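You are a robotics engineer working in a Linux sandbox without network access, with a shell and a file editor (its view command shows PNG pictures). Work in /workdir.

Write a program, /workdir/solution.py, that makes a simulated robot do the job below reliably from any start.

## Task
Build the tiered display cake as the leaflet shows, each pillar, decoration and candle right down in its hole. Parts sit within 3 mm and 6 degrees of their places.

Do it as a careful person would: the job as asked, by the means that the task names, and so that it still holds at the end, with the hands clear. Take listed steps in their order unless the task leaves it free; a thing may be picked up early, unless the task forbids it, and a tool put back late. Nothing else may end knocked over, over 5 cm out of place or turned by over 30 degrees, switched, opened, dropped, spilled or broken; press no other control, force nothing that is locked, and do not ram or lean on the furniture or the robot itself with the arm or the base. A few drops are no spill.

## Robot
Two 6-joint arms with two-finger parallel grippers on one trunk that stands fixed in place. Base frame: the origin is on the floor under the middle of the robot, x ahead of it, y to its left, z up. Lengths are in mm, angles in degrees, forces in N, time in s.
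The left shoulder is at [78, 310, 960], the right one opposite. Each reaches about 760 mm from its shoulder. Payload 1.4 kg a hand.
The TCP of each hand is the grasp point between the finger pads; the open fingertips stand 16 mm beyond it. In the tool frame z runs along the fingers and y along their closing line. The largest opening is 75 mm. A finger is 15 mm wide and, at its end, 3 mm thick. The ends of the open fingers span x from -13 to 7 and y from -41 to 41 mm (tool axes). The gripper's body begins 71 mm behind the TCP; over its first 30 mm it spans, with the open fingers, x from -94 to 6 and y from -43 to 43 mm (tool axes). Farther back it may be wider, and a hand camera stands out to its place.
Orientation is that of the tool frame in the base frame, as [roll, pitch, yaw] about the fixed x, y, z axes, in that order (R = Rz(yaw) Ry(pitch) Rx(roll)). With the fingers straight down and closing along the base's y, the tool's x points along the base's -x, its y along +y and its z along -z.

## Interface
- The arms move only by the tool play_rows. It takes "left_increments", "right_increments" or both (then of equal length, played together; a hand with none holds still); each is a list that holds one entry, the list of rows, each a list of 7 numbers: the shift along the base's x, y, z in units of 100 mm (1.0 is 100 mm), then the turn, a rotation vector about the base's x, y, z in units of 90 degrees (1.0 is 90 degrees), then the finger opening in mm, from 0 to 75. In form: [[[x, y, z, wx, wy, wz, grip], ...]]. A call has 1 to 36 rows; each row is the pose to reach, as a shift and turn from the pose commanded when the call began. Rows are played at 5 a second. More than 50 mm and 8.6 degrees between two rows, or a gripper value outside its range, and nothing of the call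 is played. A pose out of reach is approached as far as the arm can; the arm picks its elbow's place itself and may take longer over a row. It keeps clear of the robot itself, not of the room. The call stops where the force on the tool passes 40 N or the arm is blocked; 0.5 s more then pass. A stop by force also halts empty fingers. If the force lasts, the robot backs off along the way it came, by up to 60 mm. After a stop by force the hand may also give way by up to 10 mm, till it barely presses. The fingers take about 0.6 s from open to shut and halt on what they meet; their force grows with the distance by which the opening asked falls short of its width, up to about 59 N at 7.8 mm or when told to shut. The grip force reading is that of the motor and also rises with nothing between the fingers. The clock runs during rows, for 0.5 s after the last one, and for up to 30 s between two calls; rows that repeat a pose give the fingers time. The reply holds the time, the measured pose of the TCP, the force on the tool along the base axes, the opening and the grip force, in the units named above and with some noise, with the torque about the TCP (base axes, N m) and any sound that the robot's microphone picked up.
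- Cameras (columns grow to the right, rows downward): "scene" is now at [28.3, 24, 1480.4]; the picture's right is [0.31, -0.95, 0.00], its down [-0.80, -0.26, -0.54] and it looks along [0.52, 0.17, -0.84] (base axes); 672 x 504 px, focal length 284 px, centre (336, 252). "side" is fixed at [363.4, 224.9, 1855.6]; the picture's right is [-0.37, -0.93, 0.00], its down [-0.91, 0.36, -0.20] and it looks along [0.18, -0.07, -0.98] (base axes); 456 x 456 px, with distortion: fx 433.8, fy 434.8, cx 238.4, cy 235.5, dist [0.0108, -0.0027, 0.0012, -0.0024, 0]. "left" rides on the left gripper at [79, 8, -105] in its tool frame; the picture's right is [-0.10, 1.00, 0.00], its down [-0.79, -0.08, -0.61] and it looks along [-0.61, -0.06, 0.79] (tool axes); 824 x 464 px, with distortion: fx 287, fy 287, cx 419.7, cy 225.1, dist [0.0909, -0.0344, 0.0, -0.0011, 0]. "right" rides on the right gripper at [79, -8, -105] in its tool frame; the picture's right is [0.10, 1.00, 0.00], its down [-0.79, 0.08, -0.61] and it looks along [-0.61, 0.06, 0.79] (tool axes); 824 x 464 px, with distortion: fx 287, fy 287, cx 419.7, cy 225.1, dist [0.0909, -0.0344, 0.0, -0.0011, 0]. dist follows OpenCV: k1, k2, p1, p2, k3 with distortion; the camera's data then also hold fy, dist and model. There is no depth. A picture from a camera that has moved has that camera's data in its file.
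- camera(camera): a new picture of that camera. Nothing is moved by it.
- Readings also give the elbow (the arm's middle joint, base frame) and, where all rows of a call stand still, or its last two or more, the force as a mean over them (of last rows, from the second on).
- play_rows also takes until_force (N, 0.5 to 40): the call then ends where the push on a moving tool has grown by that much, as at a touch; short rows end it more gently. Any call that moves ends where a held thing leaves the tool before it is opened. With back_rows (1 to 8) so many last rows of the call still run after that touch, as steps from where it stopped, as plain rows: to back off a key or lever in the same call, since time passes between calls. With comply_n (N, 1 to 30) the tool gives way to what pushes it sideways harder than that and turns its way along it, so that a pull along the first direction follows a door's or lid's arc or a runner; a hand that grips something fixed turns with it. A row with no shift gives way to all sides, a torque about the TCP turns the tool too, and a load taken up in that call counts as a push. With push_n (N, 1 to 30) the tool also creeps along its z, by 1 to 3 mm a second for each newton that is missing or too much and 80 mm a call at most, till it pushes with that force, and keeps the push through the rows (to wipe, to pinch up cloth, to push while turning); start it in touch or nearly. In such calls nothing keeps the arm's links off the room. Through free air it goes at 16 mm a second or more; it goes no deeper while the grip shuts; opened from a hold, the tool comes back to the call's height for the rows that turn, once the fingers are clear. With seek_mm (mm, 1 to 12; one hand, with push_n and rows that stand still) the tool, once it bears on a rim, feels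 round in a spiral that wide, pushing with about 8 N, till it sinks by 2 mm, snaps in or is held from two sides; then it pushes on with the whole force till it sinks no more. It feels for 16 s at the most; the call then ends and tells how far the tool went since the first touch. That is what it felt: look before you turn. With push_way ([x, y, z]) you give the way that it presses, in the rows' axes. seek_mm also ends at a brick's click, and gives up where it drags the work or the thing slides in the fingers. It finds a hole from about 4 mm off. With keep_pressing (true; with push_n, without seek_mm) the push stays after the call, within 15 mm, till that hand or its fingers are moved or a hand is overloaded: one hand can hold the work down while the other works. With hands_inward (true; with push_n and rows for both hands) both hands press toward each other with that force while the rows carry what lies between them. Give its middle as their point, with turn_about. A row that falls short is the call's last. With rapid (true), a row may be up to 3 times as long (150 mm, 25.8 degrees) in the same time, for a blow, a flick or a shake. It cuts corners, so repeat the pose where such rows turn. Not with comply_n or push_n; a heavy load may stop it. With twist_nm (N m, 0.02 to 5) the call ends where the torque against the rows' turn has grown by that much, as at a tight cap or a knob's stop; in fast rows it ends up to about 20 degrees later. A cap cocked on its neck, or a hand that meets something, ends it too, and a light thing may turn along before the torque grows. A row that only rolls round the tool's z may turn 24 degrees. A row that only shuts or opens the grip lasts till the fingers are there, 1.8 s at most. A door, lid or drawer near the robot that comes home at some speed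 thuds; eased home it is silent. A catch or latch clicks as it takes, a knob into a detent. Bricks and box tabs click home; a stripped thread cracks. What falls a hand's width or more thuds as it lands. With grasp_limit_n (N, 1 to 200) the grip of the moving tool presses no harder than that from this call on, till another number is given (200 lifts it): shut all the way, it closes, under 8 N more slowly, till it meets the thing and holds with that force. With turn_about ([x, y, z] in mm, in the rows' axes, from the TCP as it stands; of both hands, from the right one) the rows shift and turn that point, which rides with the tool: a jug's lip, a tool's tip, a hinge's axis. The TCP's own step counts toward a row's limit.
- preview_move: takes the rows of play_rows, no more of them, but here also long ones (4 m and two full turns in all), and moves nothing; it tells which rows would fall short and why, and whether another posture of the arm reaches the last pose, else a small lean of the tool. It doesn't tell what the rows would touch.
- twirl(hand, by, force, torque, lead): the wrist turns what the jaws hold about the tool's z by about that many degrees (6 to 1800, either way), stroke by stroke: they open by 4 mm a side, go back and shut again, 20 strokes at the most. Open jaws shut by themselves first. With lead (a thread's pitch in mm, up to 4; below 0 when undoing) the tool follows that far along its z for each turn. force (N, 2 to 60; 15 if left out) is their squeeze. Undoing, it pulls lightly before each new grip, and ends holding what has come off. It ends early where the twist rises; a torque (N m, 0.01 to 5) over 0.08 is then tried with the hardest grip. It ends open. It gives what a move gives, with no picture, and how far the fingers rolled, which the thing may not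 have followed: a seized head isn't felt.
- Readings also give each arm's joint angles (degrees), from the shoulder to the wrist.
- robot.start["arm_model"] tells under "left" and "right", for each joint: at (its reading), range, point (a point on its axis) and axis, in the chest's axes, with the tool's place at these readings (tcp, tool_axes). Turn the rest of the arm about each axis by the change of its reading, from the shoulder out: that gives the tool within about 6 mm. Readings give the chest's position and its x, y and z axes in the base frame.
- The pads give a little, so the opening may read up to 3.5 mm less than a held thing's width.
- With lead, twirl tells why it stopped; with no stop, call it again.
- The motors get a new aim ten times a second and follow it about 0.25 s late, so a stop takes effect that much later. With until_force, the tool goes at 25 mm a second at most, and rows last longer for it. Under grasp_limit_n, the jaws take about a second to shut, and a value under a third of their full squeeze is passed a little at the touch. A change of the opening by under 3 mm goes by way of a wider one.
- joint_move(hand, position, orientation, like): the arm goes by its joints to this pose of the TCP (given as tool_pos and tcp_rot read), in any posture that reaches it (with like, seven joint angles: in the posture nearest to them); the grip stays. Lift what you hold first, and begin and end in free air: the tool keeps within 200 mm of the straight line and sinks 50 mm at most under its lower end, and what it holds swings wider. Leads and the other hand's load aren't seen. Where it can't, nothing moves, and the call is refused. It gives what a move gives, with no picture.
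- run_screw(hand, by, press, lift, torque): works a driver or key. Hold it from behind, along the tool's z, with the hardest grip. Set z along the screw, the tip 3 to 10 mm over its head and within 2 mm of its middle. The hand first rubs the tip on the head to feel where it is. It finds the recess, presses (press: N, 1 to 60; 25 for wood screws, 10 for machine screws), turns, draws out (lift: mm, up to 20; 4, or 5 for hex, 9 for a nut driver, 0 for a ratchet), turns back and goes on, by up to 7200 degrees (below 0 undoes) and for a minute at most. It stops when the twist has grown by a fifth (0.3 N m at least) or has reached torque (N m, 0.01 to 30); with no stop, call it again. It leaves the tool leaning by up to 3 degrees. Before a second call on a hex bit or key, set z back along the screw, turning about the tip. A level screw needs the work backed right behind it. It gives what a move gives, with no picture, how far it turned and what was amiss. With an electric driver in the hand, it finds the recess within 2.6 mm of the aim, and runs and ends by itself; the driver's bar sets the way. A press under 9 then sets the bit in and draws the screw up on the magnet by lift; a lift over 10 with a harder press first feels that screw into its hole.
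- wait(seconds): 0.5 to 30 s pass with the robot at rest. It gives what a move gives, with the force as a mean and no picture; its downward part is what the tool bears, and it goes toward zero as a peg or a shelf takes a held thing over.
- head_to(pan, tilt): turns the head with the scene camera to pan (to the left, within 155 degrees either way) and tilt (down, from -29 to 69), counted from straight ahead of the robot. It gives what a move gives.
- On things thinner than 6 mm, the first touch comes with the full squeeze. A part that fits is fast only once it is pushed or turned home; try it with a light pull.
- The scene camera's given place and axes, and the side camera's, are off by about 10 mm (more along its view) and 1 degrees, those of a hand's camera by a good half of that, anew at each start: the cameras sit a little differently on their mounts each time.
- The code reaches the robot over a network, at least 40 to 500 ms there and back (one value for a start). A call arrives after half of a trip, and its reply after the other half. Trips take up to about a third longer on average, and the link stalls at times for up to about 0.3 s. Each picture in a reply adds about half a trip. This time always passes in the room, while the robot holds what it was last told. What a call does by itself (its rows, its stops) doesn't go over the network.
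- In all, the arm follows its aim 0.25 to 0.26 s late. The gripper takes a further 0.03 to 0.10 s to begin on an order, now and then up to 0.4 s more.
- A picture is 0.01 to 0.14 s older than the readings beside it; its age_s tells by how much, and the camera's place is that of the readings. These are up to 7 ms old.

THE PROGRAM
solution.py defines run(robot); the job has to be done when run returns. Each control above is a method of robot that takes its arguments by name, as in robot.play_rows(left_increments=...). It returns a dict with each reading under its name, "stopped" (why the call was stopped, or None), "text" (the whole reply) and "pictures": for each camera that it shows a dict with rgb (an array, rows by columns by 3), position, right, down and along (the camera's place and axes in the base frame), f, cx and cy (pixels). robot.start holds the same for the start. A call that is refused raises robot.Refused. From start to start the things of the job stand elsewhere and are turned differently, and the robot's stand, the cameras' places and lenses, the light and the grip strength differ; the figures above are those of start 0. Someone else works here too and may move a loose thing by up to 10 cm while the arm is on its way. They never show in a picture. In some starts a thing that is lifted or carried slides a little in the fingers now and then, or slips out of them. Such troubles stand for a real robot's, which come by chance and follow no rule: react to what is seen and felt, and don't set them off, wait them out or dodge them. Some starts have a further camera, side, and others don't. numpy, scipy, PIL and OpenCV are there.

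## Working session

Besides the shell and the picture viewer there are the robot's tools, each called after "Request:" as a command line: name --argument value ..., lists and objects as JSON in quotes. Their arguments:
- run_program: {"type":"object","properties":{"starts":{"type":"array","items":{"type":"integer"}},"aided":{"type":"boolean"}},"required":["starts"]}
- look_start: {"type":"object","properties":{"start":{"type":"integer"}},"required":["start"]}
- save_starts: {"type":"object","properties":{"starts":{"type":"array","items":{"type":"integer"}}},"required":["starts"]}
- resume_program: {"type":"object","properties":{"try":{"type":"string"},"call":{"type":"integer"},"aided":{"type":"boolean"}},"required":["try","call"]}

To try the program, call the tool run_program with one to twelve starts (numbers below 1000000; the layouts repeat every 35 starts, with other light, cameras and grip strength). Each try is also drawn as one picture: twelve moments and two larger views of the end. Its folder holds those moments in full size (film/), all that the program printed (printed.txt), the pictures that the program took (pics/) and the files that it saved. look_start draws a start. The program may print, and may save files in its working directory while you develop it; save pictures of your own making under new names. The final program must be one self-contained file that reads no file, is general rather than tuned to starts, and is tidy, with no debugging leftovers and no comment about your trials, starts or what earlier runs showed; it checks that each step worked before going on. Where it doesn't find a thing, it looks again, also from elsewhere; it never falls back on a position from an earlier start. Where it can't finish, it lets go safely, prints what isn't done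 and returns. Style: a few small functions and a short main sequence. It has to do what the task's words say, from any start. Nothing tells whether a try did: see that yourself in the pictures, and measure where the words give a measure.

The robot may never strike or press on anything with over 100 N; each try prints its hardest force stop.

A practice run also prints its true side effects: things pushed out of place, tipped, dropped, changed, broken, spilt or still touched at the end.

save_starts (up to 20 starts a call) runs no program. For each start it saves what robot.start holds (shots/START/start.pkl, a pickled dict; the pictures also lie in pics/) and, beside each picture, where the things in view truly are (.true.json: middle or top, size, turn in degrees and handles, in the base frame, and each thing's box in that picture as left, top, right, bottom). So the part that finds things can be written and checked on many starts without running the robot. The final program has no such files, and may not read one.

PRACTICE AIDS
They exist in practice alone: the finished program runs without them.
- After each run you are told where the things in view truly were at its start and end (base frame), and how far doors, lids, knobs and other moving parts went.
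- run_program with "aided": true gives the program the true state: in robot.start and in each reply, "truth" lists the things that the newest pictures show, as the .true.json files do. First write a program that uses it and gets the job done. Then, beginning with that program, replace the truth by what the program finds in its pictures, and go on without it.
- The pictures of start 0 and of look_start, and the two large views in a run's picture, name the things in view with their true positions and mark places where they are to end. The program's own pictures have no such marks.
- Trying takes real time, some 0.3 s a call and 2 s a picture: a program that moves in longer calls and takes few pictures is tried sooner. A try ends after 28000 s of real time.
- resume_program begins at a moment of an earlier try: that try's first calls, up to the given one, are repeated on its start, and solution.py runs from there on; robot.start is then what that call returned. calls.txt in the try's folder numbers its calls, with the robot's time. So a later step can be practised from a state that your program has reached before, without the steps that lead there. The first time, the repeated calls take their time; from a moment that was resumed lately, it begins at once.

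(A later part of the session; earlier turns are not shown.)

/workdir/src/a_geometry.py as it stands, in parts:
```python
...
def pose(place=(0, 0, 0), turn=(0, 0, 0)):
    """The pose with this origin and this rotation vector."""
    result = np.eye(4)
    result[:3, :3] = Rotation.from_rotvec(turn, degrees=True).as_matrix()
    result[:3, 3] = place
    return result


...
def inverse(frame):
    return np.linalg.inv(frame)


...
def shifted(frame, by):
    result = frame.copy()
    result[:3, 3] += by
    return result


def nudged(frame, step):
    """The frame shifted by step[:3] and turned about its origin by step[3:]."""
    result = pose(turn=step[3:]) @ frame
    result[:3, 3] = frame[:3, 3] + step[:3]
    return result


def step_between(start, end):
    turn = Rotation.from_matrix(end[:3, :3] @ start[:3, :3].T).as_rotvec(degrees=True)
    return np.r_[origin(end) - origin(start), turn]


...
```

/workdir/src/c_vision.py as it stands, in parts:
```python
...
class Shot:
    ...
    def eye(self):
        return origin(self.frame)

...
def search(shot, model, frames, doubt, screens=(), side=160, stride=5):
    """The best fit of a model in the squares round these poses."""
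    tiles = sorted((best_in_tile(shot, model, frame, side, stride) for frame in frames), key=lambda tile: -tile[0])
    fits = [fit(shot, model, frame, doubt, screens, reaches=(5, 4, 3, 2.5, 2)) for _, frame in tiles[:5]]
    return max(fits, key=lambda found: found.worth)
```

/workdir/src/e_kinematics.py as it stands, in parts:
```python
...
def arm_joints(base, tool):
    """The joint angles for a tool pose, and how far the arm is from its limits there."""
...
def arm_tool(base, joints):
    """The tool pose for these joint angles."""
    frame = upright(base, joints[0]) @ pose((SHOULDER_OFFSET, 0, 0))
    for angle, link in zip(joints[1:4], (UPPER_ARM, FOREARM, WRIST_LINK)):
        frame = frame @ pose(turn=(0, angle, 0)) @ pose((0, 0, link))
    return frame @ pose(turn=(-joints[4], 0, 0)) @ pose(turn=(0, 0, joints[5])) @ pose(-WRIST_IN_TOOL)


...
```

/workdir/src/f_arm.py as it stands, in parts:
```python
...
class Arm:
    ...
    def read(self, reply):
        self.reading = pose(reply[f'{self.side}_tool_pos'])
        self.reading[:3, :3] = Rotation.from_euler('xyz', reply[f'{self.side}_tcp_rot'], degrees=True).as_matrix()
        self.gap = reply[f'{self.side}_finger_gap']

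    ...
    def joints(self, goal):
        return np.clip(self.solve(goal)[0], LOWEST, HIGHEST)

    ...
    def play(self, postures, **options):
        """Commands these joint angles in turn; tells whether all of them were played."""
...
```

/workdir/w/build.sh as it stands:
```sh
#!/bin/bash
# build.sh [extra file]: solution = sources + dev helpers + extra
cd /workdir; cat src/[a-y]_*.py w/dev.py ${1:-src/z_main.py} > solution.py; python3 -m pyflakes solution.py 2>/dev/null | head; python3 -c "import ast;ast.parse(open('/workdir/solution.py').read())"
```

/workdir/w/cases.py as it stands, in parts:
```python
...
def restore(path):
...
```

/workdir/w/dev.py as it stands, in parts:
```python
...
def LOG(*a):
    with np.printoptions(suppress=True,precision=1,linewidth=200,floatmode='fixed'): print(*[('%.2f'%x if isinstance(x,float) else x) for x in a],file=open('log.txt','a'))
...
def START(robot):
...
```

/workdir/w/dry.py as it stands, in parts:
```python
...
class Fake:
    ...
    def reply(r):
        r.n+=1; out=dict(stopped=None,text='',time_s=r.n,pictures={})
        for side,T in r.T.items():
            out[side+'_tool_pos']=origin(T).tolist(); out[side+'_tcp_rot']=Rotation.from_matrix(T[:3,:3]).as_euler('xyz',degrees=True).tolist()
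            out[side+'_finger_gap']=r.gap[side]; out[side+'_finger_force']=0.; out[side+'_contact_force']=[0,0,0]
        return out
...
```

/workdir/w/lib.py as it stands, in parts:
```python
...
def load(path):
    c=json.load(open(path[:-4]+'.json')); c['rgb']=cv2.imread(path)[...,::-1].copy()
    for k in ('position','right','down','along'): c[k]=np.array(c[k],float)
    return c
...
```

```bash
cd /workdir; cat src/d_things.py; sed -n 95,251p src/c_vision.py
```

```text
# ---------------------------------------------------------------- the things
# A thing's origin is where it rests on its parent; a tier's or rack's is in the middle of its top.

TABLE_TOP = 740.0


@dataclass(eq=False)
class Kind:
    name: str
    model: list                     # what is seen of it
    solids: list                    # rounded prisms: half depth, half width, radius, bottom, top
    stand: float = 0.0              # height of its origin when it stands on the table
    peg: float = 0.0                # how far it sinks into its place
    bore: float = 0.0               # the radius of its hole
    grip: float = 0.0               # height at which it is held
    width: float = 0.0              # its width there
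    pinch: tuple = (-1, 0, 7)       # where that point lies in the tool frame
    period: float = 0.0             # the turn after which it looks the same; 0 if it is round
    squeeze: float = 18.0           # N
    weight: float = 0.0
    places: dict = field(default_factory=dict)      # where other kinds go in it
    repeats: tuple = ()             # the shifts after which it looks much the same

    @property
    def bottom(self):
        return min(solid[3] for solid in self.solids)

    @property
    def top(self):
        return max(solid[4] for solid in self.solids)


def round_about(radius, height=0.0, start=0.0):
    return [apply(upright(height * UP, start + turn), (radius, 0, 0)) for turn in (0, 90, 180, 270)]


def holes(places, radius):
    return [Ring((x, y, 0), radius, DARK) for x, y, _ in places]


def discs(*rows):
    return [(0, 0, *row) for row in rows]


def stem(long, colour):
    return Lathe([(-long, 0.8), (3.5 - long, 2.6), (0, 2.6)], colour, 1.0)


def heart_shape():
    t = np.linspace(2 * np.pi, 0, 56, endpoint=False)
    across = 22 * np.sin(t) ** 3
    high = 31.6 + 1.375 * (13 * np.cos(t) - 5 * np.cos(2 * t) - 2 * np.cos(3 * t) - np.cos(4 * t))
    return [(Slab(np.c_[across, high], -3, 3, GOLD, 1.5), pose(turn=np.ones(3) * 120 / np.sqrt(3)))]


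def rack(name, height, places):
    corners = [(55, -125), (55, 125), (-55, 125), (-55, -125)]
    shapes = [Slab(corners, -height, 0, WOOD, 4), Block(box_corners((-55, 55), (-125, 125), (-height, 0)))]
    shapes += [hole for part, spots in places.items() for hole in holes(spots, part.bore)]
    return Kind(name, placed(shapes), [(55, 125, 0, -height, 0)], stand=height, period=360, places=places,
                repeats=(pose((0, -50, 0)), pose((0, 50, 0))))


BELL = Kind('bell', placed([Lathe([(0, 16.6), (2, 16.6), (8, 12.3), (24, 10.6), (29.2, 8.7), (32, 2.5), (34, 2.5),
                                   (37, 3.8), (41.5, 1.5)], GOLD), stem(23.5, GOLD)]),
            discs((3, -24, 0), (16.6, 0, 5), (12.3, 5, 30), (4, 30, 42)), peg=24, bore=3.8, grip=22, width=22)
PILLAR = Kind('pillar', placed([Lathe([(-32, 2.2), (-26, 5), (0, 5), (0, 11.5), (3.8, 11.5), (8, 8.4), (47.5, 8.4),
                                       (55, 11.5), (60, 11.5)], LIGHT), Ring((0, 0, 60), 6.8, DARK)]),
              discs((5, -32, 0), (11.5, 0, 6), (8.4, 6, 51), (11.5, 51, 60)), peg=32, bore=5.8, grip=54, width=22.5)
ROSE = Kind('rose', placed([Lathe([(0, 7.6), (4, 13.1), (10, 15.2), (17.3, 16.5), (17.5, 11.5), (21, 11.3), (23.5, 5)],
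                                  RED, 2.2), stem(23.5, GREEN)]),
            discs((3, -24, 0), (15.5, 0, 18), (10, 18, 23)), peg=24, bore=3.8, grip=14, width=30, pinch=(1, 0, 10))
CANDLE = Kind('candle', placed([Lathe([(0, 4), (63, 4), (66, 1.5)], PURPLE)]),
              discs((4, 0, 68)), peg=10, bore=4.7, grip=52, width=8)
HOLDER = Kind('candle holder', placed([Lathe([(0, 7.4), (11, 9), (14, 9)], TEAL), stem(16, TEAL)]),
              discs((3, -16, 0), (9, 0, 14)), peg=16, bore=3.6, grip=12, width=17, pinch=(2.5, 0, 11),
              places={CANDLE: [(0, 0, 4)]})
HEART = Kind('heart', heart_shape() + placed([Lathe([(0, 7.4), (2.5, 7.4)], GOLD), stem(20, GOLD)]),
             discs((3, -20, 0), (7.4, 0, 22)) + [(0, 19, 3, 22, 48)], peg=20, bore=3.8, grip=37, width=44, period=180)
SMALL_TIER = Kind('small tier', placed([Lathe([(-34.4, 28), (-2.4, 28), (0, 25.6)], LIGHT, 2.5),
                                        Ring((0, 0, -34.4), 28, PINK, UP, 2.5),
                                        Lathe([(-42.8, 28.2), (-34.4, 28.2)], PINK, 2.5), *holes([(0, 0, 0)], 3.8)]),
                  discs((28, -45, 0)), stand=45, peg=30, grip=-13, width=56, squeeze=25, weight=0.3, places={HEART: [(0, 0, 0)]})
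PINK_TIER = Kind('pink tier', placed([Lathe([(-53, 58), (-2.4, 58), (0, 55.6)], PINK, 3),
                                      Lathe([(0, 6.5), (28, 6.5), (30, 5)], (-0.3, 1, 0.3)),
                                      Lathe([(-60, 67.5), (-58, 67.5)], LIGHT, 6), *holes(round_about(43), 3.6)]),
                 discs((53, -73.4, -61), (68, -61, -56), (58, -56, 0), (6.5, 0, 30)), stand=73.4, peg=12.4, grip=18,
                 width=13, period=90, squeeze=45, weight=1.4, places={HOLDER: round_about(43), SMALL_TIER: [(0, 0, 45)]})
LARGE_TIER = Kind('large tier', placed([Lathe([(-49.2, 97), (-2.3, 97), (0, 94.7)], LIGHT, 5),
                                        Ring((0, 0, -49.2), 97.3, PINK, UP, 5),
                                        Lathe([(-63.8, 97.3), (-49.2, 97.3)], PINK, 5),
                                        Ring((0, 0, -70.8), 118, LIGHT, None, 8),
                                        *holes([(0, 0, 0), *round_about(76)], 4), *holes(round_about(46.7, 0, 45), 6.1)]),
                  discs((118, -82, -70), (98, -70, 0)), stand=82, period=90,
                  places={BELL: [(0, 0, 0)], PILLAR: round_about(46.7, 0, 45), ROSE: round_about(76),
                          PINK_TIER: [(0, 0, 121)]})
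HIGH_RACK = rack('high rack', 42, {PILLAR: [(28, y, 0) for y in (-50, 0, 50, 100)],
                                   ROSE: [(-28, y, 0) for y in (-50, 0, 50, 100)], BELL: [(-28, -100, 0)]})
LOW_RACK = rack('low rack', 26, {CANDLE: [(28, y, -20) for y in (50, 0, -50, -100)],
                                 HOLDER: [(-28, y, 0) for y in (50, 0, -50, -100)], HEART: [(0, 100, 0)]})


class Thing:
    """A thing stands on the table, or rides on its parent: another thing or a hand."""

    def __init__(self, kind, frame=np.eye(4), parent=None):
        self.kind, self.parent, self.children = kind, None, []
        self.put(frame, parent)

    @property
    def frame(self):
        return self.parent.frame @ self.local if self.parent else self.local

    @property
    def root(self):
        return self.lineage()[-1]

    @property
    def sunk(self):
        """How far it has to be lifted to come free."""
        return max(self.kind.peg, -self.local[2, 3]) if self.parent else 0.0

    def put(self, frame, parent):
        if self.parent:
            self.parent.children.remove(self)
        if parent:
            parent.children.append(self)
        self.parent = parent
        self.correct(frame)

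    def family(self, but=()):
        return [self] + [member for child in self.children if child not in but for member in child.family(but)]

    def lineage(self):
        return [self] + (self.parent.lineage() if self.parent else [])

    def correct(self, frame):
        self.local = inverse(self.parent.frame) @ frame if self.parent else frame


def model_of(things, seen_from=np.eye(4)):
    return [entry for thing in things for entry in moved(thing.kind.model, inverse(seen_from) @ thing.frame)]


def full_rack(kind):
    result = Thing(kind)
    for part, places in kind.places.items():
        for place in places:
            Thing(part, pose(place), result)
    return result



def find_edges(shot, pixels, normals, colours, reach):
    """The offset and strength of the best edge near each outline point."""
    offsets = np.arange(-reach, reach + 0.1, 0.5)
    fall = edge_profiles(shot, pixels, normals, colours, offsets)
    peaks = (fall[:, 1:-1] >= fall[:, :-2]) & (fall[:, 1:-1] > fall[:, 2:])
    score = peaks * fall[:, 1:-1] * np.exp(-0.7 * (offsets[1:-1] / reach) ** 2)
    best, row = score.argmax(1) + 1, np.arange(len(fall))
    before, at, after = fall[row, best - 1], fall[row, best], fall[row, best + 1]
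    finer = np.clip(0.5 * (before - after) / np.minimum(before - 2 * at + after, -1e-6), -1, 1)
    return offsets[best] + 0.5 * finer, np.where(score.max(1) > 0, at, 0)


def best_shift(shot, pixels, normals, colours, reach):
    """The shift in the picture that lays most of an outline on edges of its colour."""
    pick = np.linspace(0, len(pixels) - 1, min(len(pixels), 260)).astype(int)
    pixels, normals, colours = pixels[pick], normals[pick], colours[pick]
    centre = np.zeros(2)
    for span, stride in ((reach, 3.0), (3, 1.0)):
        line = np.arange(-span, span + 0.1, stride)
        shifts = centre + np.stack(np.meshgrid(line, line), -1).reshape(-1, 2)
        spots, across = pixels[:, None] + shifts[None], normals[:, None] * (stride + 0.5)
        fall = np.einsum('nkc,nc->nk', shot.colours(spots - across) - shot.colours(spots + across), colours)
        centre = shifts[np.clip(fall, -8, 30).sum(0).argmax()]
    return centre


def pixel_jacobian(shot, points, pixels, frame):
    """How the pixels move with each of the six parts of a nudge of the frame."""
    motions = [np.broadcast_to(axis, points.shape) for axis in np.eye(3)]
    motions += [np.radians(np.cross(axis, points - origin(frame))) for axis in np.eye(3)]
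    return np.stack([(shot.project(points + 0.01 * motion) - pixels) / 0.01 for motion in motions], -1)


def spread(place, tilt, yaw):
    """The covariance of a guessed pose."""
    return np.diag(np.r_[np.broadcast_to(place, 3), tilt, tilt, yaw].astype(float) ** 2)


def carried(doubt, pivot, frame):
    """A covariance given at a pivot, as it tells on a frame that rides with it."""
    lever = np.eye(6)
    lever[:3, 3:] = np.radians(np.cross(np.eye(3), origin(frame) - origin(pivot))).T
    return lever @ doubt @ lever.T


@dataclass
class Fit:
    frame: np.ndarray
    share: float        # of the visible outline that lies on edges
    count: int          # of the outline's visible points

    @property
    def worth(self):
        return self.share * min(1, self.count / 60)


def slide_onto(shot, model, frame, doubt, screens, reach):
    """The pose near this one that a shift of the whole outline in the picture suggests."""
    points, pixels, normals, colours = visible_outline(shot, moved(model, frame), screens)
    if len(points) < 12:
        return frame
    mean = pixel_jacobian(shot, points, pixels, frame).mean(0)
    gain = doubt @ mean.T @ np.linalg.inv(mean @ doubt @ mean.T + np.eye(2))
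    return nudged(frame, gain @ best_shift(shot, pixels, normals, colours, reach))


class Evidence:
    """A model's visible outline, set against the nearest edges in a picture."""

    def __init__(self, shot, model, screens, reach):
        self.shot = shot
        self.points, self.pixels, self.normals, colours = visible_outline(shot, model, screens)
        self.offsets, self.strength = np.zeros((2, len(self.points)))
        if len(self.points):
            self.offsets, self.strength = find_edges(shot, self.pixels, self.normals, colours, reach)

    def jacobian(self, frame):
        """How the outline moves across itself with each of the six parts of a nudge of a frame."""
        return np.einsum('nik,ni->nk', pixel_jacobian(self.shot, self.points, self.pixels, frame), self.normals)

    def matches(self):
        pixels_per_mm = self.shot.focal[0] / ((self.points - self.shot.eye) @ self.shot.frame[:3, 2])
        return (self.strength > 5) & (abs(self.offsets) < np.maximum(1.3, 0.8 * pixels_per_mm))


def robust_step(evidence, jacobian, prior, back, reach):
    """The step that best lays the outlines on their edges, against the pull back to the guess."""
    offsets = np.concatenate([item.offsets for item in evidence])
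    trust = np.clip((np.concatenate([item.strength for item in evidence]) - 3) / 12, 0, 1)
    step = np.zeros(len(prior))
    for scale in (reach / 2, reach / 3, reach / 4, reach / 4):
        weights = trust / (1 + ((offsets - jacobian @ step) / scale) ** 2) ** 2 / (2 + 2 * scale ** 2)
        step = np.linalg.solve(prior + jacobian.T @ (jacobian * weights[:, None]),
                               prior @ back + jacobian.T @ (weights * offsets))
    return step


def fit(shot, model, guess, doubt, screens=(), search=0, reaches=(10, 7, 5, 3.5, 2.5, 2.5), start=None):
    """Moves a model from its guessed pose till its outline lies on the picture's edges."""
    frame = guess if start is None else start
    if search:
        frame = slide_onto(shot, model, frame, doubt, screens, search)
    for reach in reaches:
        seen = Evidence(shot, moved(model, frame), screens, reach)
        if len(seen.points) < 12:
            return Fit(guess, 0.0, 0)
        step = robust_step([seen], seen.jacobian(frame), np.linalg.inv(doubt), step_between(frame, guess), reach)
        frame = nudged(frame, step)
    return Fit(frame, seen.matches().mean(), len(seen.points))


def fit_widely(shot, model, guess, doubt, screens, search):
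    """The best of several fits, begun at the guess and at poses strewn round it."""
    best, chance = fit(shot, model, guess, doubt, screens, search=15), np.random.default_rng(0)
    for attempt in range(6):
        if best.share > (0.8 if attempt < 3 else 0.6):
            break
        strewn = chance.multivariate_normal(np.zeros(6), doubt) * min(attempt, 0.75)
        start = nudged(best.frame if best.share > 0.4 else guess, strewn)
        found = fit(shot, model, guess, doubt, screens, search, (18, 14, 10, 7, 5, 3.5, 2.5, 2.5), start)
        if found.worth > best.worth + 0.01:
            best = found
    return best


def fit_turn(shot, model, frame, doubt, screens, span):
    """Fits a nearly round model anew, from the turn at which most of its outline lies on edges."""
    def score(turned):
        _, pixels, normals, colours = visible_outline(shot, moved(model, turned), screens)
        return find_edges(shot, pixels, normals, colours, 2)[1].clip(0, 25).mean() if len(pixels) else 0
    best = max((frame @ upright((0, 0, 0), turn) for turn in np.arange(-span, span + 1, 2.5)), key=score)
    return fit(shot, model, best, doubt, screens, reaches=(5, 3.5, 2.5, 2.5))


def best_in_tile(shot, model, frame, side, stride):
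    """The score and pose of the best level shift of a model within a square round a pose."""
    points, _, normals, colours = visible_outline(shot, moved(model, frame))
    if len(points) < 30:
        return 0.0, frame
    pick = np.linspace(0, len(points) - 1, min(len(points), 120)).astype(int)
    line = np.arange(-side / 2, side / 2, stride)
    shifts = box_corners(line, line, [0])
    spots = shot.project((points[pick, None] + shifts).reshape(-1, 3)).reshape(len(pick), -1, 2)
    across = normals[pick, None] * max(1.2, 0.6 * stride * shot.focal[0] / length(origin(frame) - shot.eye))
    fall = np.einsum('nkc,nc->nk', shot.colours(spots - across) - shot.colours(spots + across), colours[pick])
    scores = (np.clip(fall, -8, 24) * shot.shows(spots)).mean(0)
    return scores.max(), shifted(frame, shifts[scores.argmax()])


def search(shot, model, frames, doubt, screens=(), side=160, stride=5):
    """The best fit of a model in the squares round these poses."""
    tiles = sorted((best_in_tile(shot, model, frame, side, stride) for frame in frames), key=lambda tile: -tile[0])
    fits = [fit(shot, model, frame, doubt, screens, reaches=(5, 4, 3, 2.5, 2)) for _, frame in tiles[:5]]
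    return max(fits, key=lambda found: found.worth)
```

```bash
cd /workdir/w; cat > jo_data.py <<'E'
from cases import *
import json,sys
def small(im): return cv2.resize(im,(26,15),interpolation=cv2.INTER_AREA).astype(float).ravel()
def collect(d):
    pics=[]
    for f in sorted(glob.glob(d+'/pics/*_*.json')):
        side=f.split('_')[-1][:-5]
        if side in('left','right'):
            j=json.load(open(f)); c=np.eye(4); c[:3,:3]=np.c_[j['right'],j['down'],j['along']]; c[:3,3]=j['position']
            pics.append((side,c,small(cv2.imread(f[:-4]+'png'))))
    M=np.array([p[2] for p in pics])
    L=open(d+'/log.txt').read().splitlines(); out=[]; W=None; step=0
    for i,l in enumerate(L):
        if l.startswith('CHECK'):
            W=restore(d+'/state%04d.pkl'%int(re.search(r'call (\d+)',l).group(1)))
            if L[i-1].startswith('SEATED') and 'bell' not in l:
                lead=[x for x in L[:i] if 'PLAN' in x][-1]
                for a in W.arms:
                    if ' %s/'%a.side[0] in [x for x in L[:i] if x.startswith('  adjust')][-1]:
                        out.append(dict(step=step,side=a.side,lead=a.side in lead,thing='cake',reading=a.reading,est=a.frame,at=W.things[0].frame))
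            step+=1
        if l.startswith('  adjust') and 'rack' in l and W and 'large' not in l:
            s=pickle.load(open(d+'/seen%04d.pkl'%int(L[i+1].strip()[1:]),'rb'))
            k=abs(M-small(cv2.imdecode(s['rgb'],1))).sum(1).argmin(); side,c,_=pics[k]; a=getattr(W,side)
            rack=W.things[3 if 'high' in l else 4]; part=s['frames'][0]
            nxt=[x for x in L[i:] if x.startswith('CHECK')][0]
            R=restore(d+'/state%04d.pkl'%int(re.search(r'call (\d+)',nxt).group(1))).things[3 if 'high' in l else 4]
            if L[i+2].strip().startswith('settle'):
                out.append(dict(step=step,side=side,lead=True,thing=rack.kind.name,reading=c@inverse(a.mount),est=s['frame']@inverse(a.camera),at=R.frame))
    return out
if __name__=='__main__':
    from multiprocessing import Pool
    ds=sorted(glob.glob('/workdir/runs/028*'))
    with Pool(4) as p: D=dict(zip(map(os.path.basename,ds),p.map(collect,ds)))
    pickle.dump(D,open('jo.pkl','wb')); print({k:len(v) for k,v in D.items()})
E
nproc; python3 jo_data.py
cat > jo_fit.py <<'E'
from cases import *
from scipy.optimize import least_squares
np.set_printoptions(suppress=True,precision=1,linewidth=200)
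D=pickle.load(open('jo.pkl','rb'))
base=np.array([60.,300,960])
for name,obs in D.items():
    obs=[o for o in obs if o['side']=='left' and o['lead']]
    names=sorted({o['thing'] for o in obs}); first={n:[o for o in obs if o['thing']==n][0]['at'] for n in names}
    Q=[arm_joints(base,o['reading'])[0] for o in obs]
    for mode in ('tool','joints','both'):
        def res(x):
            r=[]
            for o,q in zip(obs,Q):
                k=names.index(o['thing']); p=x[12+3*k:15+3*k]
                true=nudged(first[o['thing']],np.r_[p[:2],0,0,0,p[2]])@inverse(o['at'])@o['est']
                if mode=='tool': pred=shifted(o['reading']@pose(turn=x[9:12]),x[6:9])
                elif mode=='joints': pred=arm_tool(base,q+x[:6])
                else: pred=arm_tool(base,q+x[:6])@pose(x[6:9],x[9:12])
                r.append(step_between(pred,true)*(1,1,1,3,3,3))
            return np.r_[np.ravel(r),x[:6]/3,x[6:9]/(20 if mode=='tool' else 3),x[9:12]/(5 if mode=='tool' else 1),x[12:]/30]
        s=least_squares(res,np.zeros(12+3*len(names)))
        r=s.fun[:6*len(obs)].reshape(-1,6)/(1,1,1,3,3,3)
        print(name[4:],mode.ljust(6),len(obs),'rms',np.sqrt((r**2).mean(0)),'max',abs(r).max(0),'d',s.x[:6] if mode!='tool' else '',s.x[6:12] if mode!='joints' else '')
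E
python3 jo_fit.py
```

```text
2
{'028_start10': 56, '028_start12': 56, '028_start14': 56, '028_start2': 56, '028_start3': 56, '028_start5': 56, '028_start50': 30, '028_start52': 56, '028_start53': 56, '028_start54': 56, '028_start55': 56, '028_start56': 56}
start10 tool   29 rms [0.9 1.  1.9 0.6 0.7 0.5] max [3.2 3.2 5.6 2.5 1.9 1.1] d  [ 0.5 -3.3  0.6 -1.6  0.  -2.3]
start10 joints 29 rms [1.  0.9 1.4 0.4 0.3 0.4] max [2.  3.  3.7 0.7 0.7 1.1] d [-0.7  0.5 -0.8  0.6  2.  -2.7] 
start10 both   29 rms [0.6 0.9 1.2 0.3 0.3 0.4] max [1.7 2.8 3.  0.7 0.8 1.2] d [-0.7  0.6 -0.3 -0.1  2.  -2.3] [-1.3  0.2 -3.   0.1  0.1 -0.3]
start12 tool   32 rms [1.  1.4 2.  0.4 0.4 0.3] max [1.9 3.4 4.9 1.  1.  0.7] d  [-2.9 -1.1  0.7  1.   0.2 -2.7]
start12 joints 32 rms [1.3 0.9 1.7 0.3 0.4 0.2] max [2.7 1.9 3.9 0.7 0.8 0.5] d [-0.2  0.5 -0.9  0.6 -1.1 -2.7] 
start12 both   32 rms [0.8 1.1 1.4 0.3 0.4 0.2] max [1.8 2.8 3.1 0.7 0.7 0.5] d [-0.3  0.7 -0.5 -0.1 -1.  -2.3] [-0.7 -0.1 -3.9  0.3  0.1 -0.2]
start14 tool   30 rms [1.1 1.9 1.8 0.9 0.7 0.5] max [3.6 5.7 3.8 2.6 1.8 1.2] d  [-1.4  1.   4.9 -0.5 -1.6 -2.2]
start14 joints 30 rms [1.  1.1 1.5 0.4 0.3 0.4] max [2.9 2.5 3.5 0.7 0.7 1.2] d [-0.2  0.5 -1.1 -1.2  0.8 -2.3] 
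start14 both   30 rms [0.9 0.9 1.1 0.3 0.3 0.4] max [2.7 2.3 2.9 0.7 0.8 1.3] d [-0.2  0.7 -0.6 -1.7  0.7 -2. ] [-0.9 -0.1 -3.6 -0.  -0.  -0.2]
start2 tool   33 rms [1.1 1.4 3.3 1.  0.5 0.5] max [ 2.3  3.5 10.2  2.4  1.3  1.6] d  [-0.6 -3.3 -4.6 -0.5  1.5 -0.5]
start2 joints 33 rms [1.4 1.1 1.8 0.7 0.5 0.5] max [3.8 2.7 5.2 1.5 0.9 1.6] d [-0.6  0.9 -1.   1.9  0.3 -0.4] 
start2 both   33 rms [1.2 1.  1.4 0.7 0.5 0.5] max [2.3 3.1 3.7 1.5 0.9 1.6] d [-0.6  1.1 -0.6  1.8  0.3 -0.3] [-0.7  0.2 -3.8  0.  -0.5 -0. ]
start3 tool   34 rms [2.  2.9 5.6 2.1 1.7 0.6] max [ 5.7  7.2 14.2  5.2  4.8  1.8] d  [  0.1  -4.1 -12.3   0.    4.4   1.8]
start3 joints 34 rms [1.3 1.4 1.6 0.4 0.5 0.6] max [2.6 3.9 4.4 0.8 1.  1.6] d [-0.5  0.9 -0.4  4.7  0.4  1.5] 
start3 both   34 rms [1.  1.1 1.5 0.4 0.6 0.6] max [2.1 1.9 3.3 0.7 1.  1.6] d [-0.5  1.  -0.3  4.5  0.5  1.5] [ 1.3 -0.8 -2.7  0.2 -0.   0.2]
start5 tool   32 rms [1.2 1.7 2.4 1.3 0.9 0.4] max [3.5 5.1 5.1 4.1 2.  1.2] d  [-2.2  0.5  6.2 -1.1 -2.3  0.7]
start5 joints 32 rms [0.9 1.  1.7 0.4 0.3 0.4] max [2.4 1.7 3.8 0.8 0.6 1.3] d [-0.4  0.4 -1.1 -1.8  1.4  0.8] 
start5 both   32 rms [0.8 0.9 1.4 0.4 0.3 0.4] max [2.2 1.9 3.3 0.8 0.6 1.3] d [-0.4  0.6 -0.7 -2.3  1.2  0.6] [-1.   0.1 -3.2 -0.3 -0.   0.1]
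start50 tool   20 rms [2.3 4.9 5.6 2.4 1.  0.4] max [ 5.6 10.8 14.   8.7  2.4  1.1] d  [ -0.1  -7.8 -18.   -0.5   6.5  -5.1]
start50 joints 20 rms [1.  0.8 1.3 0.3 0.3 0.3] max [2.5 2.4 2.9 0.8 0.5 0.8] d [-1.1  0.1  1.1  5.8  0.6 -5.6] 
start50 both   20 rms [0.9 0.8 1.3 0.3 0.2 0.3] max [2.2 2.3 2.7 0.8 0.5 0.8] d [-1.  -0.2  1.1  5.8  0.5 -5.2] [ 1.3 -0.4  1.7 -0.2  0.3 -0.5]
start52 tool   32 rms [1.5 1.3 2.5 1.  1.5 0.6] max [4.1 3.4 6.3 2.7 3.7 2. ] d  [-1.3 -4.6 -2.8 -3.5  1.  -0.7]
start52 joints 32 rms [1.2 0.9 1.1 0.4 0.3 0.3] max [2.6 2.2 3.9 0.8 0.7 0.6] d [-1.5  0.4 -0.6  1.9  3.8 -1. ] 
start52 both   32 rms [1.1 0.8 1.1 0.4 0.3 0.3] max [2.3 2.2 3.3 0.8 0.8 0.6] d [-1.4  0.4 -0.5  1.8  3.6 -1. ] [ 0.8  0.1 -1.3 -0.3 -0.  -0.1]
start53 tool   32 rms [1.4 1.3 1.8 0.5 0.5 0.3] max [4.6 2.8 3.5 1.4 1.1 0.7] d  [-1.3 -1.4  3.5  0.  -0.8  0.9]
start53 joints 32 rms [1.  1.  1.5 0.4 0.3 0.3] max [2.9 2.  3.4 1.1 0.9 0.7] d [-0.3  0.7 -1.4 -0.2  0.1  0.9] 
start53 both   32 rms [0.8 1.  1.2 0.4 0.3 0.3] max [1.8 2.3 2.2 1.1 0.9 0.7] d [-0.3  0.8 -1.2 -0.6  0.2  0.9] [-0.1  0.5 -3.1  0.2 -0.1  0.1]
start54 tool   34 rms [1.3 1.2 1.7 0.9 0.7 0.5] max [3.2 4.6 3.1 2.7 2.5 1.7] d  [-0.6 -3.4  2.9 -1.8 -0.9  3.4]
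start54 joints 34 rms [1.1 1.2 1.4 0.5 0.4 0.4] max [2.1 2.3 3.2 0.9 0.7 1.4] d [-0.9  0.2 -0.6 -0.6  2.   3.4] 
start54 both   34 rms [0.6 1.  1.1 0.5 0.4 0.4] max [1.7 2.  2.9 0.9 0.7 1.4] d [-0.8  0.4 -0.2 -1.1  1.8  2.9] [-0.9  0.3 -3.6 -0.4 -0.   0.3]
start55 tool   32 rms [1.3 2.  2.5 1.3 1.  0.5] max [3.  5.5 5.3 3.4 3.1 2. ] d  [-2.7 -1.1  7.6  0.1 -2.6  1.2]
start55 joints 32 rms [1.  1.1 1.  0.3 0.2 0.5] max [2.2 2.6 2.3 0.8 0.5 1.8] d [-0.4  0.4 -1.2 -2.3  0.2  1.3] 
start55 both   32 rms [0.8 1.  0.8 0.3 0.2 0.5] max [2.1 2.4 2.2 0.8 0.5 1.8] d [-0.4  0.6 -0.8 -2.9  0.2  1.2] [-1.   0.5 -3.1 -0.   0.1  0.1]
start56 tool   29 rms [1.2 1.4 1.5 0.5 0.5 0.3] max [2.6 4.6 3.6 0.8 1.  0.9] d  [ 0.4 -2.2  2.7 -0.2 -0.7 -2.8]
start56 joints 29 rms [1.2 1.  1.4 0.3 0.3 0.3] max [2.1 2.3 4.  0.8 0.7 0.9] d [-0.3  0.4 -0.8 -0.4  0.2 -2.6] 
start56 both   29 rms [0.5 0.7 0.9 0.3 0.3 0.3] max [1.8 1.8 2.7 0.7 0.8 0.9] d [-0.3  0.6 -0.3 -1.1  0.2 -2.2] [-0.6 -0.3 -4.2  0.1  0.  -0.2]
```

```bash
cd /workdir/w; cat > t2.py <<'E'
from cases import *
import json
np.set_printoptions(suppress=True,precision=1,linewidth=200)
for d in sorted(glob.glob('/workdir/runs/028*')):
    W=restore(sorted(glob.glob(d+'/state*.pkl'))[0]); Q={'left':[],'right':[]}
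    for f in sorted(glob.glob(d+'/pics/*_*.json'),key=lambda f:int(os.path.basename(f).split('_')[0])):
        side=f.split('_')[-1][:-5]
        if side not in Q: continue
        j=json.load(open(f)); a=getattr(W,side)
        c=np.eye(4); c[:3,:3]=np.c_[j['right'],j['down'],j['along']]; c[:3,3]=j['position']
        Q[side].append(arm_joints(a.base,c@inverse(a.mount))[0])
    L,R=np.array(Q['left']),np.array(Q['right'])
    print(d[-8:],'start',L[0],R[0],'max4',L[1:,3].max().round(1),R[1:,3].max().round(1),'min elbow',L[:,2].min().round(1),R[:,2].min().round(1))
E
python3 t2.py; grep -n "joint 4\|force on the tool" /workdir/runs/02[4-6]*/log.txt | cut -c1-200 | head
```

```text
_start10 start [25.8  6.2 75.9 97.3  0.2 25.5] [13.8 10.  77.9 91.8  0.6 13.8] max4 98.4 87.5 min elbow 21.4 20.2
_start12 start [26.7  6.3 74.6 98.6  0.8 26.5] [13.   8.9 79.2 91.5  0.5 13. ] max4 100.8 89.6 min elbow 26.5 18.2
_start14 start [26.9  5.4 83.8 90.5  0.9 26.5] [25.5  6.2 82.4 91.   0.4 25.5] max4 101.7 91.3 min elbow 22.9 19.2
8_start2 start [26.3  5.7 78.9 95.6  0.8 26.1] [28.6 11.  76.8 92.   0.4 28.3] max4 99.4 86.3 min elbow 17.6 25.5
8_start3 start [33.4  5.  84.3 91.3  0.7 33.3] [31.2 15.9 70.6 93.1 -0.5 30.9] max4 98.0 76.8 min elbow 36.2 12.5
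8_start5 start [28.   6.1 83.1 90.5  0.9 27.8] [28.1 10.6 77.3 91.8  0.4 28.1] max4 100.0 82.3 min elbow 25.1 16.4
_start50 start [32.5  5.2 86.5 89.   0.2 32.9] [26.7  8.2 80.1 91.6  0.5 26.6] max4 92.6 82.2 min elbow 19.1 24.6
_start52 start [30.3  4.8 84.4 90.6  0.4 30.1] [26.5  7.7 80.6 91.3  0.5 26.3] max4 99.3 85.8 min elbow 17.0 16.5
_start53 start [26.   5.6 83.4 90.5  0.9 25.7] [11.9  7.5 80.8 91.2  0.5 11.8] max4 100.0 84.2 min elbow 12.7 24.9
_start54 start [28.2  5.1 84.1 90.5  0.8 27.9] [-38.    4.3  84.8  90.3  -0.4 -37.6] max4 99.4 87.4 min elbow 22.1 11.3
_start55 start [30.1  4.8 84.1 90.7  0.9 29.7] [-35.8   4.6  76.1  98.7  -1.  -35.6] max4 100.0 85.6 min elbow 13.9 14.3
_start56 start [21.7  6.3 82.6 90.8  0.7 21.5] [ 8.2  3.1 78.9 97.7  0.5  8.2] max4 85.2 85.3 min elbow 13.8 8.1
/workdir/runs/024_start5/log.txt:511:STOPPED 227 stopped in row 4 (left hand): the force on the tool passed its limit at 40 N (the readings are from after the stop); the commanded pose is now the meas
/workdir/runs/024_start7/log.txt:1087:STOPPED 441 stopped in row 3 (left hand): the force on the tool passed its limit at 40 N (the readings are from after the stop); the commanded pose is now the mea
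```

```bash
cd /workdir; cat > w/x_stop.py <<'E'


def run(robot):
    world = START(robot); arm = world.left
    np.set_printoptions(suppress=True, precision=1, linewidth=200)
    for base in ([20, 20, 60, 0, 0, 0], [20, 44, 20, 0, 5, -10], [20, 30, 45, 0, 0, -10], [20, 30, 45, 0, 0, 20], [20, 30, 45, 0, 20, 0]):
        for q4 in (80, 88, 93, 99):
            j = np.array(base, float); j[3] = q4
            now = arm.joints(arm.frame)
            ok = arm.play(list(np.linspace(now, j, 8)[1:]) + [j, j])
            print(j, ok, arm_joints(arm.base, arm.reading)[0], arm.reply['left_joint angles'], arm.reply['left_contact_force'], arm.reply['left_wrist_torque'])
    print([l for l in robot.start['arm_model']['left'].items() if l[0] in ('at', 'range')])
E
w/build.sh w/x_stop.py
```

```text
(no output)
```

Request:
run_program --starts '[50]'

```text
start 50: the program ran to its end; ended at 49 s after 20 calls; force stops 0; side effects: none; picture: runs/030_start50/film.png
truly, at the start (base frame, mm): large cake tier middle [593.0, 192.0, 781.0], turned -85.0 degrees; cake pillar middle [478.0, 579.0, 796.0], turned -94.0 degrees; sugar rose middle [423.0, 582.0, 781.0], turned -94.0 degrees; candle holder middle [469.0, -193.0, 765.0], turned -78.0 degrees; cake candle middle [523.0, -181.0, 780.0], turned -78.0 degrees; cake pillar middle [475.0, 529.0, 796.0], turned -94.0 degrees; sugar rose middle [419.0, 533.0, 781.0], turned -94.0 degrees; candle holder middle [458.0, -144.0, 765.0], turned -78.0 degrees; cake candle middle [513.0, -133.0, 780.0], turned -78.0 degrees; cake pillar middle [471.0, 479.0, 796.0], turned -94.0 degrees; sugar rose middle [416.0, 483.0, 781.0], turned -94.0 degrees; candle holder middle [448.0, -95.0, 765.0], turned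 -78.0 degrees; cake candle middle [502.0, -84.0, 780.0], turned -78.0 degrees; cake pillar middle [468.0, 429.0, 796.0], turned -94.0 degrees; sugar rose middle [412.0, 433.0, 781.0], turned -94.0 degrees; candle holder middle [437.0, -47.0, 765.0], turned -78.0 degrees
truly, at the end (base frame, mm): large cake tier middle [593.0, 192.0, 781.0], turned -85.0 degrees; cake pillar middle [478.0, 579.0, 796.0], turned -94.0 degrees; sugar rose middle [423.0, 582.0, 781.0], turned -94.0 degrees; candle holder middle [469.0, -193.0, 765.0], turned -78.0 degrees; cake candle middle [523.0, -181.0, 780.0], turned -78.0 degrees; cake pillar middle [475.0, 529.0, 796.0], turned -94.0 degrees; sugar rose middle [419.0, 533.0, 781.0], turned -94.0 degrees; candle holder middle [458.0, -144.0, 765.0], turned -78.0 degrees; cake candle middle [513.0, -133.0, 780.0], turned -78.0 degrees; cake pillar middle [471.0, 479.0, 796.0], turned -94.0 degrees; sugar rose middle [416.0, 483.0, 781.0], turned -94.0 degrees; candle holder middle [448.0, -95.0, 765.0], turned -78.0 degrees; cake candle middle [502.0, -84.0, 780.0], turned -78.0 degrees; cake pillar middle [468.0, 429.0, 796.0], turned -94.0 degrees; sugar rose middle [412.0, 433.0, 781.0], turned -94.0 degrees; candle holder middle [437.0, -47.0, 765.0], turned -78.0 degrees
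.   5. -10.] True [20.  43.2 19.8 79.3  4.8 -9.7] [-20.0, 43.1, 0.0, 33.8, 65.4, 94.7, 9.7] [-13.8, -5.3, -6.6] [0.02, -0.1, -0.07]
[ 20.  44.  20.  88.   5. -10.] True [20.  44.3 20.  86.6  4.8 -9.8] [-20.0, 44.5, 0.0, 33.5, 72.9, 94.8, 9.8] [6.6, 3.2, 2.8] [0.04, -0.11, -0.04]
[ 20.  44.  20.  93.   5. -10.] True [20.  44.6 20.2 87.5  4.8 -9.9] [-20.0, 44.5, 0.0, 34.1, 73.6, 94.8, 9.9] [5.6, 1.9, 1.6] [0.17, -0.55, -0.02]
[ 20.  44.  20.  99.   5. -10.] True [20.  44.2 21.2 87.5  4.9 -9.9] [-20.0, 44.2, 0.0, 35.0, 73.7, 94.9, 9.9] [-7.3, -1.9, -9.4] [0.46, -1.33, -0.11]
[ 20.  30.  45.  80.   0. -10.] True [20.  31.  43.7 80.7  0.8 -9.9] [-20.0, 31.1, 0.0, 57.3, 67.0, 90.8, 9.9] [8.8, 3.9, 6.0] [0.05, 0.07, 0.01]
[ 20.  30.  45.  88.   0. -10.] True [20.  31.  44.4 87.7  0.5 -9.8] [-20.0, 31.0, 0.0, 58.1, 74.0, 90.5, 9.9] [5.2, 1.9, 1.2] [0.06, -0.02, -0.03]
[ 20.  30.  45.  93.   0. -10.] True [20.  30.9 44.7 92.6  0.6 -9.9] [-20.1, 30.9, 0.0, 58.4, 78.8, 90.5, 9.9] [6.8, 2.8, 3.3] [0.04, -0.03, -0.03]
[ 20.  30.  45.  99.   0. -10.] True [20.  30.8 44.8 94.3  0.5 -9.9] [-20.1, 30.8, 0.0, 58.6, 80.5, 90.4, 9.9] [1.6, 0.6, -1.3] [0.22, -0.51, 0.0]
[20. 30. 45. 80.  0. 20.] True [20.1 30.8 44.7 80.5  0.2 19.6] [-20.1, 30.8, 0.0, 58.5, 66.8, 90.2, -19.7] [2.0, 1.0, 0.4] [0.02, 0.05, 0.09]
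[20. 30. 45. 88.  0. 20.] True [20.  30.9 44.8 87.6  0.3 19.7] [-20.0, 30.8, 0.0, 58.7, 73.7, 90.3, -19.7] [6.4, 3.2, 3.0] [0.03, -0.04, 0.04]
[20. 30. 45. 93.  0. 20.] True [20.1 30.8 45.  92.6  0.2 19.7] [-20.1, 30.8, 0.0, 58.8, 78.8, 90.2, -19.7] [4.6, 1.2, 1.1] [0.06, -0.03, 0.06]
[20. 30. 45. 99.  0. 20.] True [20.  30.7 44.8 94.3  0.2 19.7] [-20.0, 30.6, 0.0, 58.7, 80.4, 90.3, -19.8] [-4.0, -1.6, -5.2] [0.21, -0.57, 0.02]
[20. 30. 45. 80. 20.  0.] True [20.  30.6 44.7 80.8 19.4  0.5] [-20.0, 30.6, 0.0, 58.5, 67.0, 109.3, -0.5] [0.3, 0.2, -0.4] [-0.04, 0.11, -0.06]
[20. 30. 45. 88. 20.  0.] True [20.  30.5 45.3 87.2 19.7  0.3] [-20.0, 30.5, 0.0, 58.9, 73.5, 109.7, -0.3] [5.3, 2.1, 3.2] [-0.07, -0.03, -0.05]
[20. 30. 45. 93. 20.  0.] True [20.1 30.5 45.1 92.3 19.7  0.3] [-20.1, 30.5, 0.0, 58.9, 78.5, 109.7, -0.2] [4.4, 2.3, 1.5] [-0.02, -0.02, 0.0]
[20. 30. 45. 99. 20.  0.] True [20.  30.4 45.3 94.1 19.8  0. ] [-20.1, 30.5, 0.0, 59.0, 80.3, 109.8, -0.1] [-2.2, -0.4, -3.5] [0.17, -0.58, -0.01]
[('at', [-32.44, 5.19, 0.0, 100.23, 75.23, 90.23, -32.79]), ('range', [[-148.0, 173.0], [-88.0, 118.0], [0.0, 0.0], [2.0, 175.0], [-88.0, 88.0], [2.0, 178.0], [-118.0, 118.0]])]
```

```bash
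cd /workdir; head -4 runs/030_start50/printed.txt | cut -c1-150; cat > w/x_stop.py <<'E'


def run(robot):
    world = START(robot); arm = world.left
    for shoulder, elbow in ((0, 70), (15, 60), (30, 45), (15, 45), (30, 30), (44, 30), (44, 20), (20, 20), (30, 14)):
        j = np.array([25, shoulder, elbow, 80, 0, 0], float)
        arm.play(list(np.linspace(arm.joints(arm.frame), j, 12)[1:]) + [j])
        arm.play([j + (0, 0, 0, k, 0, 0) for k in (5, 10, 15, 20, 20, 20)])
        LOG(shoulder, elbow, arm_joints(arm.base, arm.reading)[0], arm.reply['left_wrist_torque'])
E
w/build.sh w/x_stop.py
```

```text
[20. 20. 60. 80.  0.  0.] True [20.1 19.6 60.4 80.2 -0.1  0.2] [-20.1, 19.5, 0.0, 74.2, 66.3, 89.9, -0.1] [-7.8, -1.6, -4.1] [-0.01, -0.04, -0.12]
[20. 20. 60. 88.  0.  0.] True [20.1 19.6 60.2 87.7  0.1  0.2] [-20.1, 19.6, 0.0, 74.1, 73.8, 90.0, -0.2] [-4.0, 0.1, -1.9] [0.04, -0.06, -0.03]
[20. 20. 60. 93.  0.  0.] True [20.1 19.5 60.4 92.3  0.1  0.2] [-20.1, 19.6, 0.0, 74.1, 78.6, 90.1, -0.2] [-2.2, -0.4, -1.1] [-0.01, -0.08, -0.05]
[20. 20. 60. 99.  0.  0.] True [20.1 19.5 60.4 96.1  0.1  0.2] [-20.1, 19.6, 0.0, 74.1, 82.4, 90.1, -0.2] [-4.4, -0.6, -2.6] [0.13, -0.35, 0.02]
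```

Request:
run_program --starts '[50,3]'

```text
start 50: the program ran to its end; ended at 44 s after 18 calls; force stops 0; side effects: none; picture: runs/031_start50/film.png
truly, at the start (base frame, mm): large cake tier middle [593.0, 192.0, 781.0], turned -85.0 degrees; cake pillar middle [478.0, 579.0, 796.0], turned -94.0 degrees; sugar rose middle [423.0, 582.0, 781.0], turned -94.0 degrees; candle holder middle [469.0, -193.0, 765.0], turned -78.0 degrees; cake candle middle [523.0, -181.0, 780.0], turned -78.0 degrees; cake pillar middle [475.0, 529.0, 796.0], turned -94.0 degrees; sugar rose middle [419.0, 533.0, 781.0], turned -94.0 degrees; candle holder middle [458.0, -144.0, 765.0], turned -78.0 degrees; cake candle middle [513.0, -133.0, 780.0], turned -78.0 degrees; cake pillar middle [471.0, 479.0, 796.0], turned -94.0 degrees; sugar rose middle [416.0, 483.0, 781.0], turned -94.0 degrees; candle holder middle [448.0, -95.0, 765.0], turned -78.0 degrees; cake candle middle [502.0, -84.0, 780.0], turned -78.0 degrees; cake pillar middle [468.0, 429.0, 796.0], turned -94.0 degrees; sugar rose middle [412.0, 433.0, 781.0], turned -94.0 degrees; candle holder middle [437.0, -47.0, 765.0], turned -78.0 degrees
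truly, at the end (base frame, mm): large cake tier middle [593.0, 192.0, 781.0], turned -85.0 degrees; cake pillar middle [478.0, 579.0, 796.0], turned -94.0 degrees; sugar rose middle [423.0, 582.0, 781.0], turned -94.0 degrees; candle holder middle [469.0, -193.0, 765.0], turned -78.0 degrees; cake candle middle [523.0, -181.0, 780.0], turned -78.0 degrees; cake pillar middle [475.0, 529.0, 796.0], turned -94.0 degrees; sugar rose middle [419.0, 533.0, 781.0], turned -94.0 degrees; candle holder middle [458.0, -144.0, 765.0], turned -78.0 degrees; cake candle middle [513.0, -133.0, 780.0], turned -78.0 degrees; cake pillar middle [471.0, 479.0, 796.0], turned -94.0 degrees; sugar rose middle [416.0, 483.0, 781.0], turned -94.0 degrees; candle holder middle [448.0, -95.0, 765.0], turned -78.0 degrees; cake candle middle [502.0, -84.0, 780.0], turned -78.0 degrees; cake pillar middle [468.0, 429.0, 796.0], turned -94.0 degrees; sugar rose middle [412.0, 433.0, 781.0], turned -94.0 degrees; candle holder middle [437.0, -47.0, 765.0], turned -78.0 degrees

start 3: the program ran to its end; ended at 44 s after 18 calls; force stops 0; side effects: none; picture: runs/031_start3/film.png
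truly, at the start (base frame, mm): large cake tier middle [562.0, 197.0, 781.0], turned -88.0 degrees; cake pillar middle [447.0, 606.0, 796.0], turned -72.0 degrees; sugar rose middle [394.0, 589.0, 781.0], turned -72.0 degrees; candle holder middle [461.0, -176.0, 765.0], turned -88.0 degrees; cake candle middle [517.0, -174.0, 780.0], turned -88.0 degrees; cake pillar middle [462.0, 558.0, 796.0], turned -72.0 degrees; sugar rose middle [409.0, 541.0, 781.0], turned -72.0 degrees; candle holder middle [459.0, -126.0, 765.0], turned -88.0 degrees; cake candle middle [515.0, -124.0, 780.0], turned -88.0 degrees; cake pillar middle [477.0, 511.0, 796.0], turned -72.0 degrees; sugar rose middle [424.0, 494.0, 781.0], turned -72.0 degrees; candle holder middle [457.0, -76.0, 765.0], turned -88.0 degrees; cake candle middle [513.0, -74.0, 780.0], turned -88.0 degrees; cake pillar middle [493.0, 463.0, 796.0], turned -72.0 degrees; sugar rose middle [439.0, 446.0, 781.0], turned -72.0 degrees; candle holder middle [455.0, -26.0, 765.0], turned -88.0 degrees
truly, at the end (base frame, mm): large cake tier middle [562.0, 197.0, 781.0], turned -88.0 degrees; cake pillar middle [447.0, 606.0, 796.0], turned -72.0 degrees; sugar rose middle [394.0, 589.0, 781.0], turned -72.0 degrees; candle holder middle [461.0, -176.0, 765.0], turned -88.0 degrees; cake candle middle [517.0, -174.0, 780.0], turned -88.0 degrees; cake pillar middle [462.0, 558.0, 796.0], turned -72.0 degrees; sugar rose middle [409.0, 541.0, 781.0], turned -72.0 degrees; candle holder middle [459.0, -126.0, 765.0], turned -88.0 degrees; cake candle middle [515.0, -124.0, 780.0], turned -88.0 degrees; cake pillar middle [477.0, 511.0, 796.0], turned -72.0 degrees; sugar rose middle [424.0, 494.0, 781.0], turned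 -72.0 degrees; candle holder middle [457.0, -76.0, 765.0], turned -88.0 degrees; cake candle middle [513.0, -74.0, 780.0], turned -88.0 degrees; cake pillar middle [493.0, 463.0, 796.0], turned -72.0 degrees; sugar rose middle [439.0, 446.0, 781.0], turned -72.0 degrees; candle holder middle [455.0, -26.0, 765.0], turned -88.0 degrees
```

```bash
cd /workdir; cut -c1-150 runs/031*/log.txt
```

```text
0 70 [25.0  0.5 70.6 99.4  0.2  0.1] [0.0, -0.05, 0.01]
15 60 [24.8 14.9 59.9 99.1  0.2 -0.1] [0.05, -0.14, -0.02]
30 45 [24.7 29.8 45.5 97.9  0.2 -0.2] [0.09, -0.18, 0.03]
15 45 [24.9 15.5 45.0 98.9  0.2 -0.0] [0.03, -0.17, -0.06]
30 30 [25.0 29.7 29.7 96.9  0.3 -0.1] [0.16, -0.31, 0.02]
44 30 [25.0 43.9 30.0 95.8  0.2 -0.2] [0.17, -0.36, 0.07]
44 20 [25.0 43.7 21.9 94.2  0.1 -0.1] [0.24, -0.53, 0.0]
20 20 [25.2 20.5 18.5 97.4 -0.2  0.1] [0.16, -0.41, 0.03]
30 14 [25.0 29.5 14.5 94.8  0.1  0.1] [0.24, -0.57, -0.03]
0 70 [25.2  0.4 70.4 98.4  0.1  0.3] [0.08, -0.1, -0.02]
15 60 [25.1 14.7 60.2 96.8  0.2  0.1] [0.18, -0.36, 0.03]
30 45 [24.9 29.8 44.7 94.3  0.3 -0.1] [0.33, -0.77, -0.01]
15 45 [25.0 15.7 44.7 96.5  0.3 -0.0] [0.2, -0.41, -0.03]
30 30 [25.1 29.8 29.6 93.0  0.2 -0.1] [0.34, -0.68, 0.09]
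44 30 [24.9 43.7 29.9 90.3  0.4 -0.1] [0.54, -1.07, -0.02]
44 20 [25.0 43.8 19.7 87.0  0.3 -0.0] [0.69, -1.39, -0.02]
20 20 [25.1 20.3 19.2 93.6  0.1 -0.0] [0.39, -0.79, -0.03]
30 14 [25.0 29.9 13.5 88.5  0.2 -0.0] [0.59, -1.25, 0.07]
```

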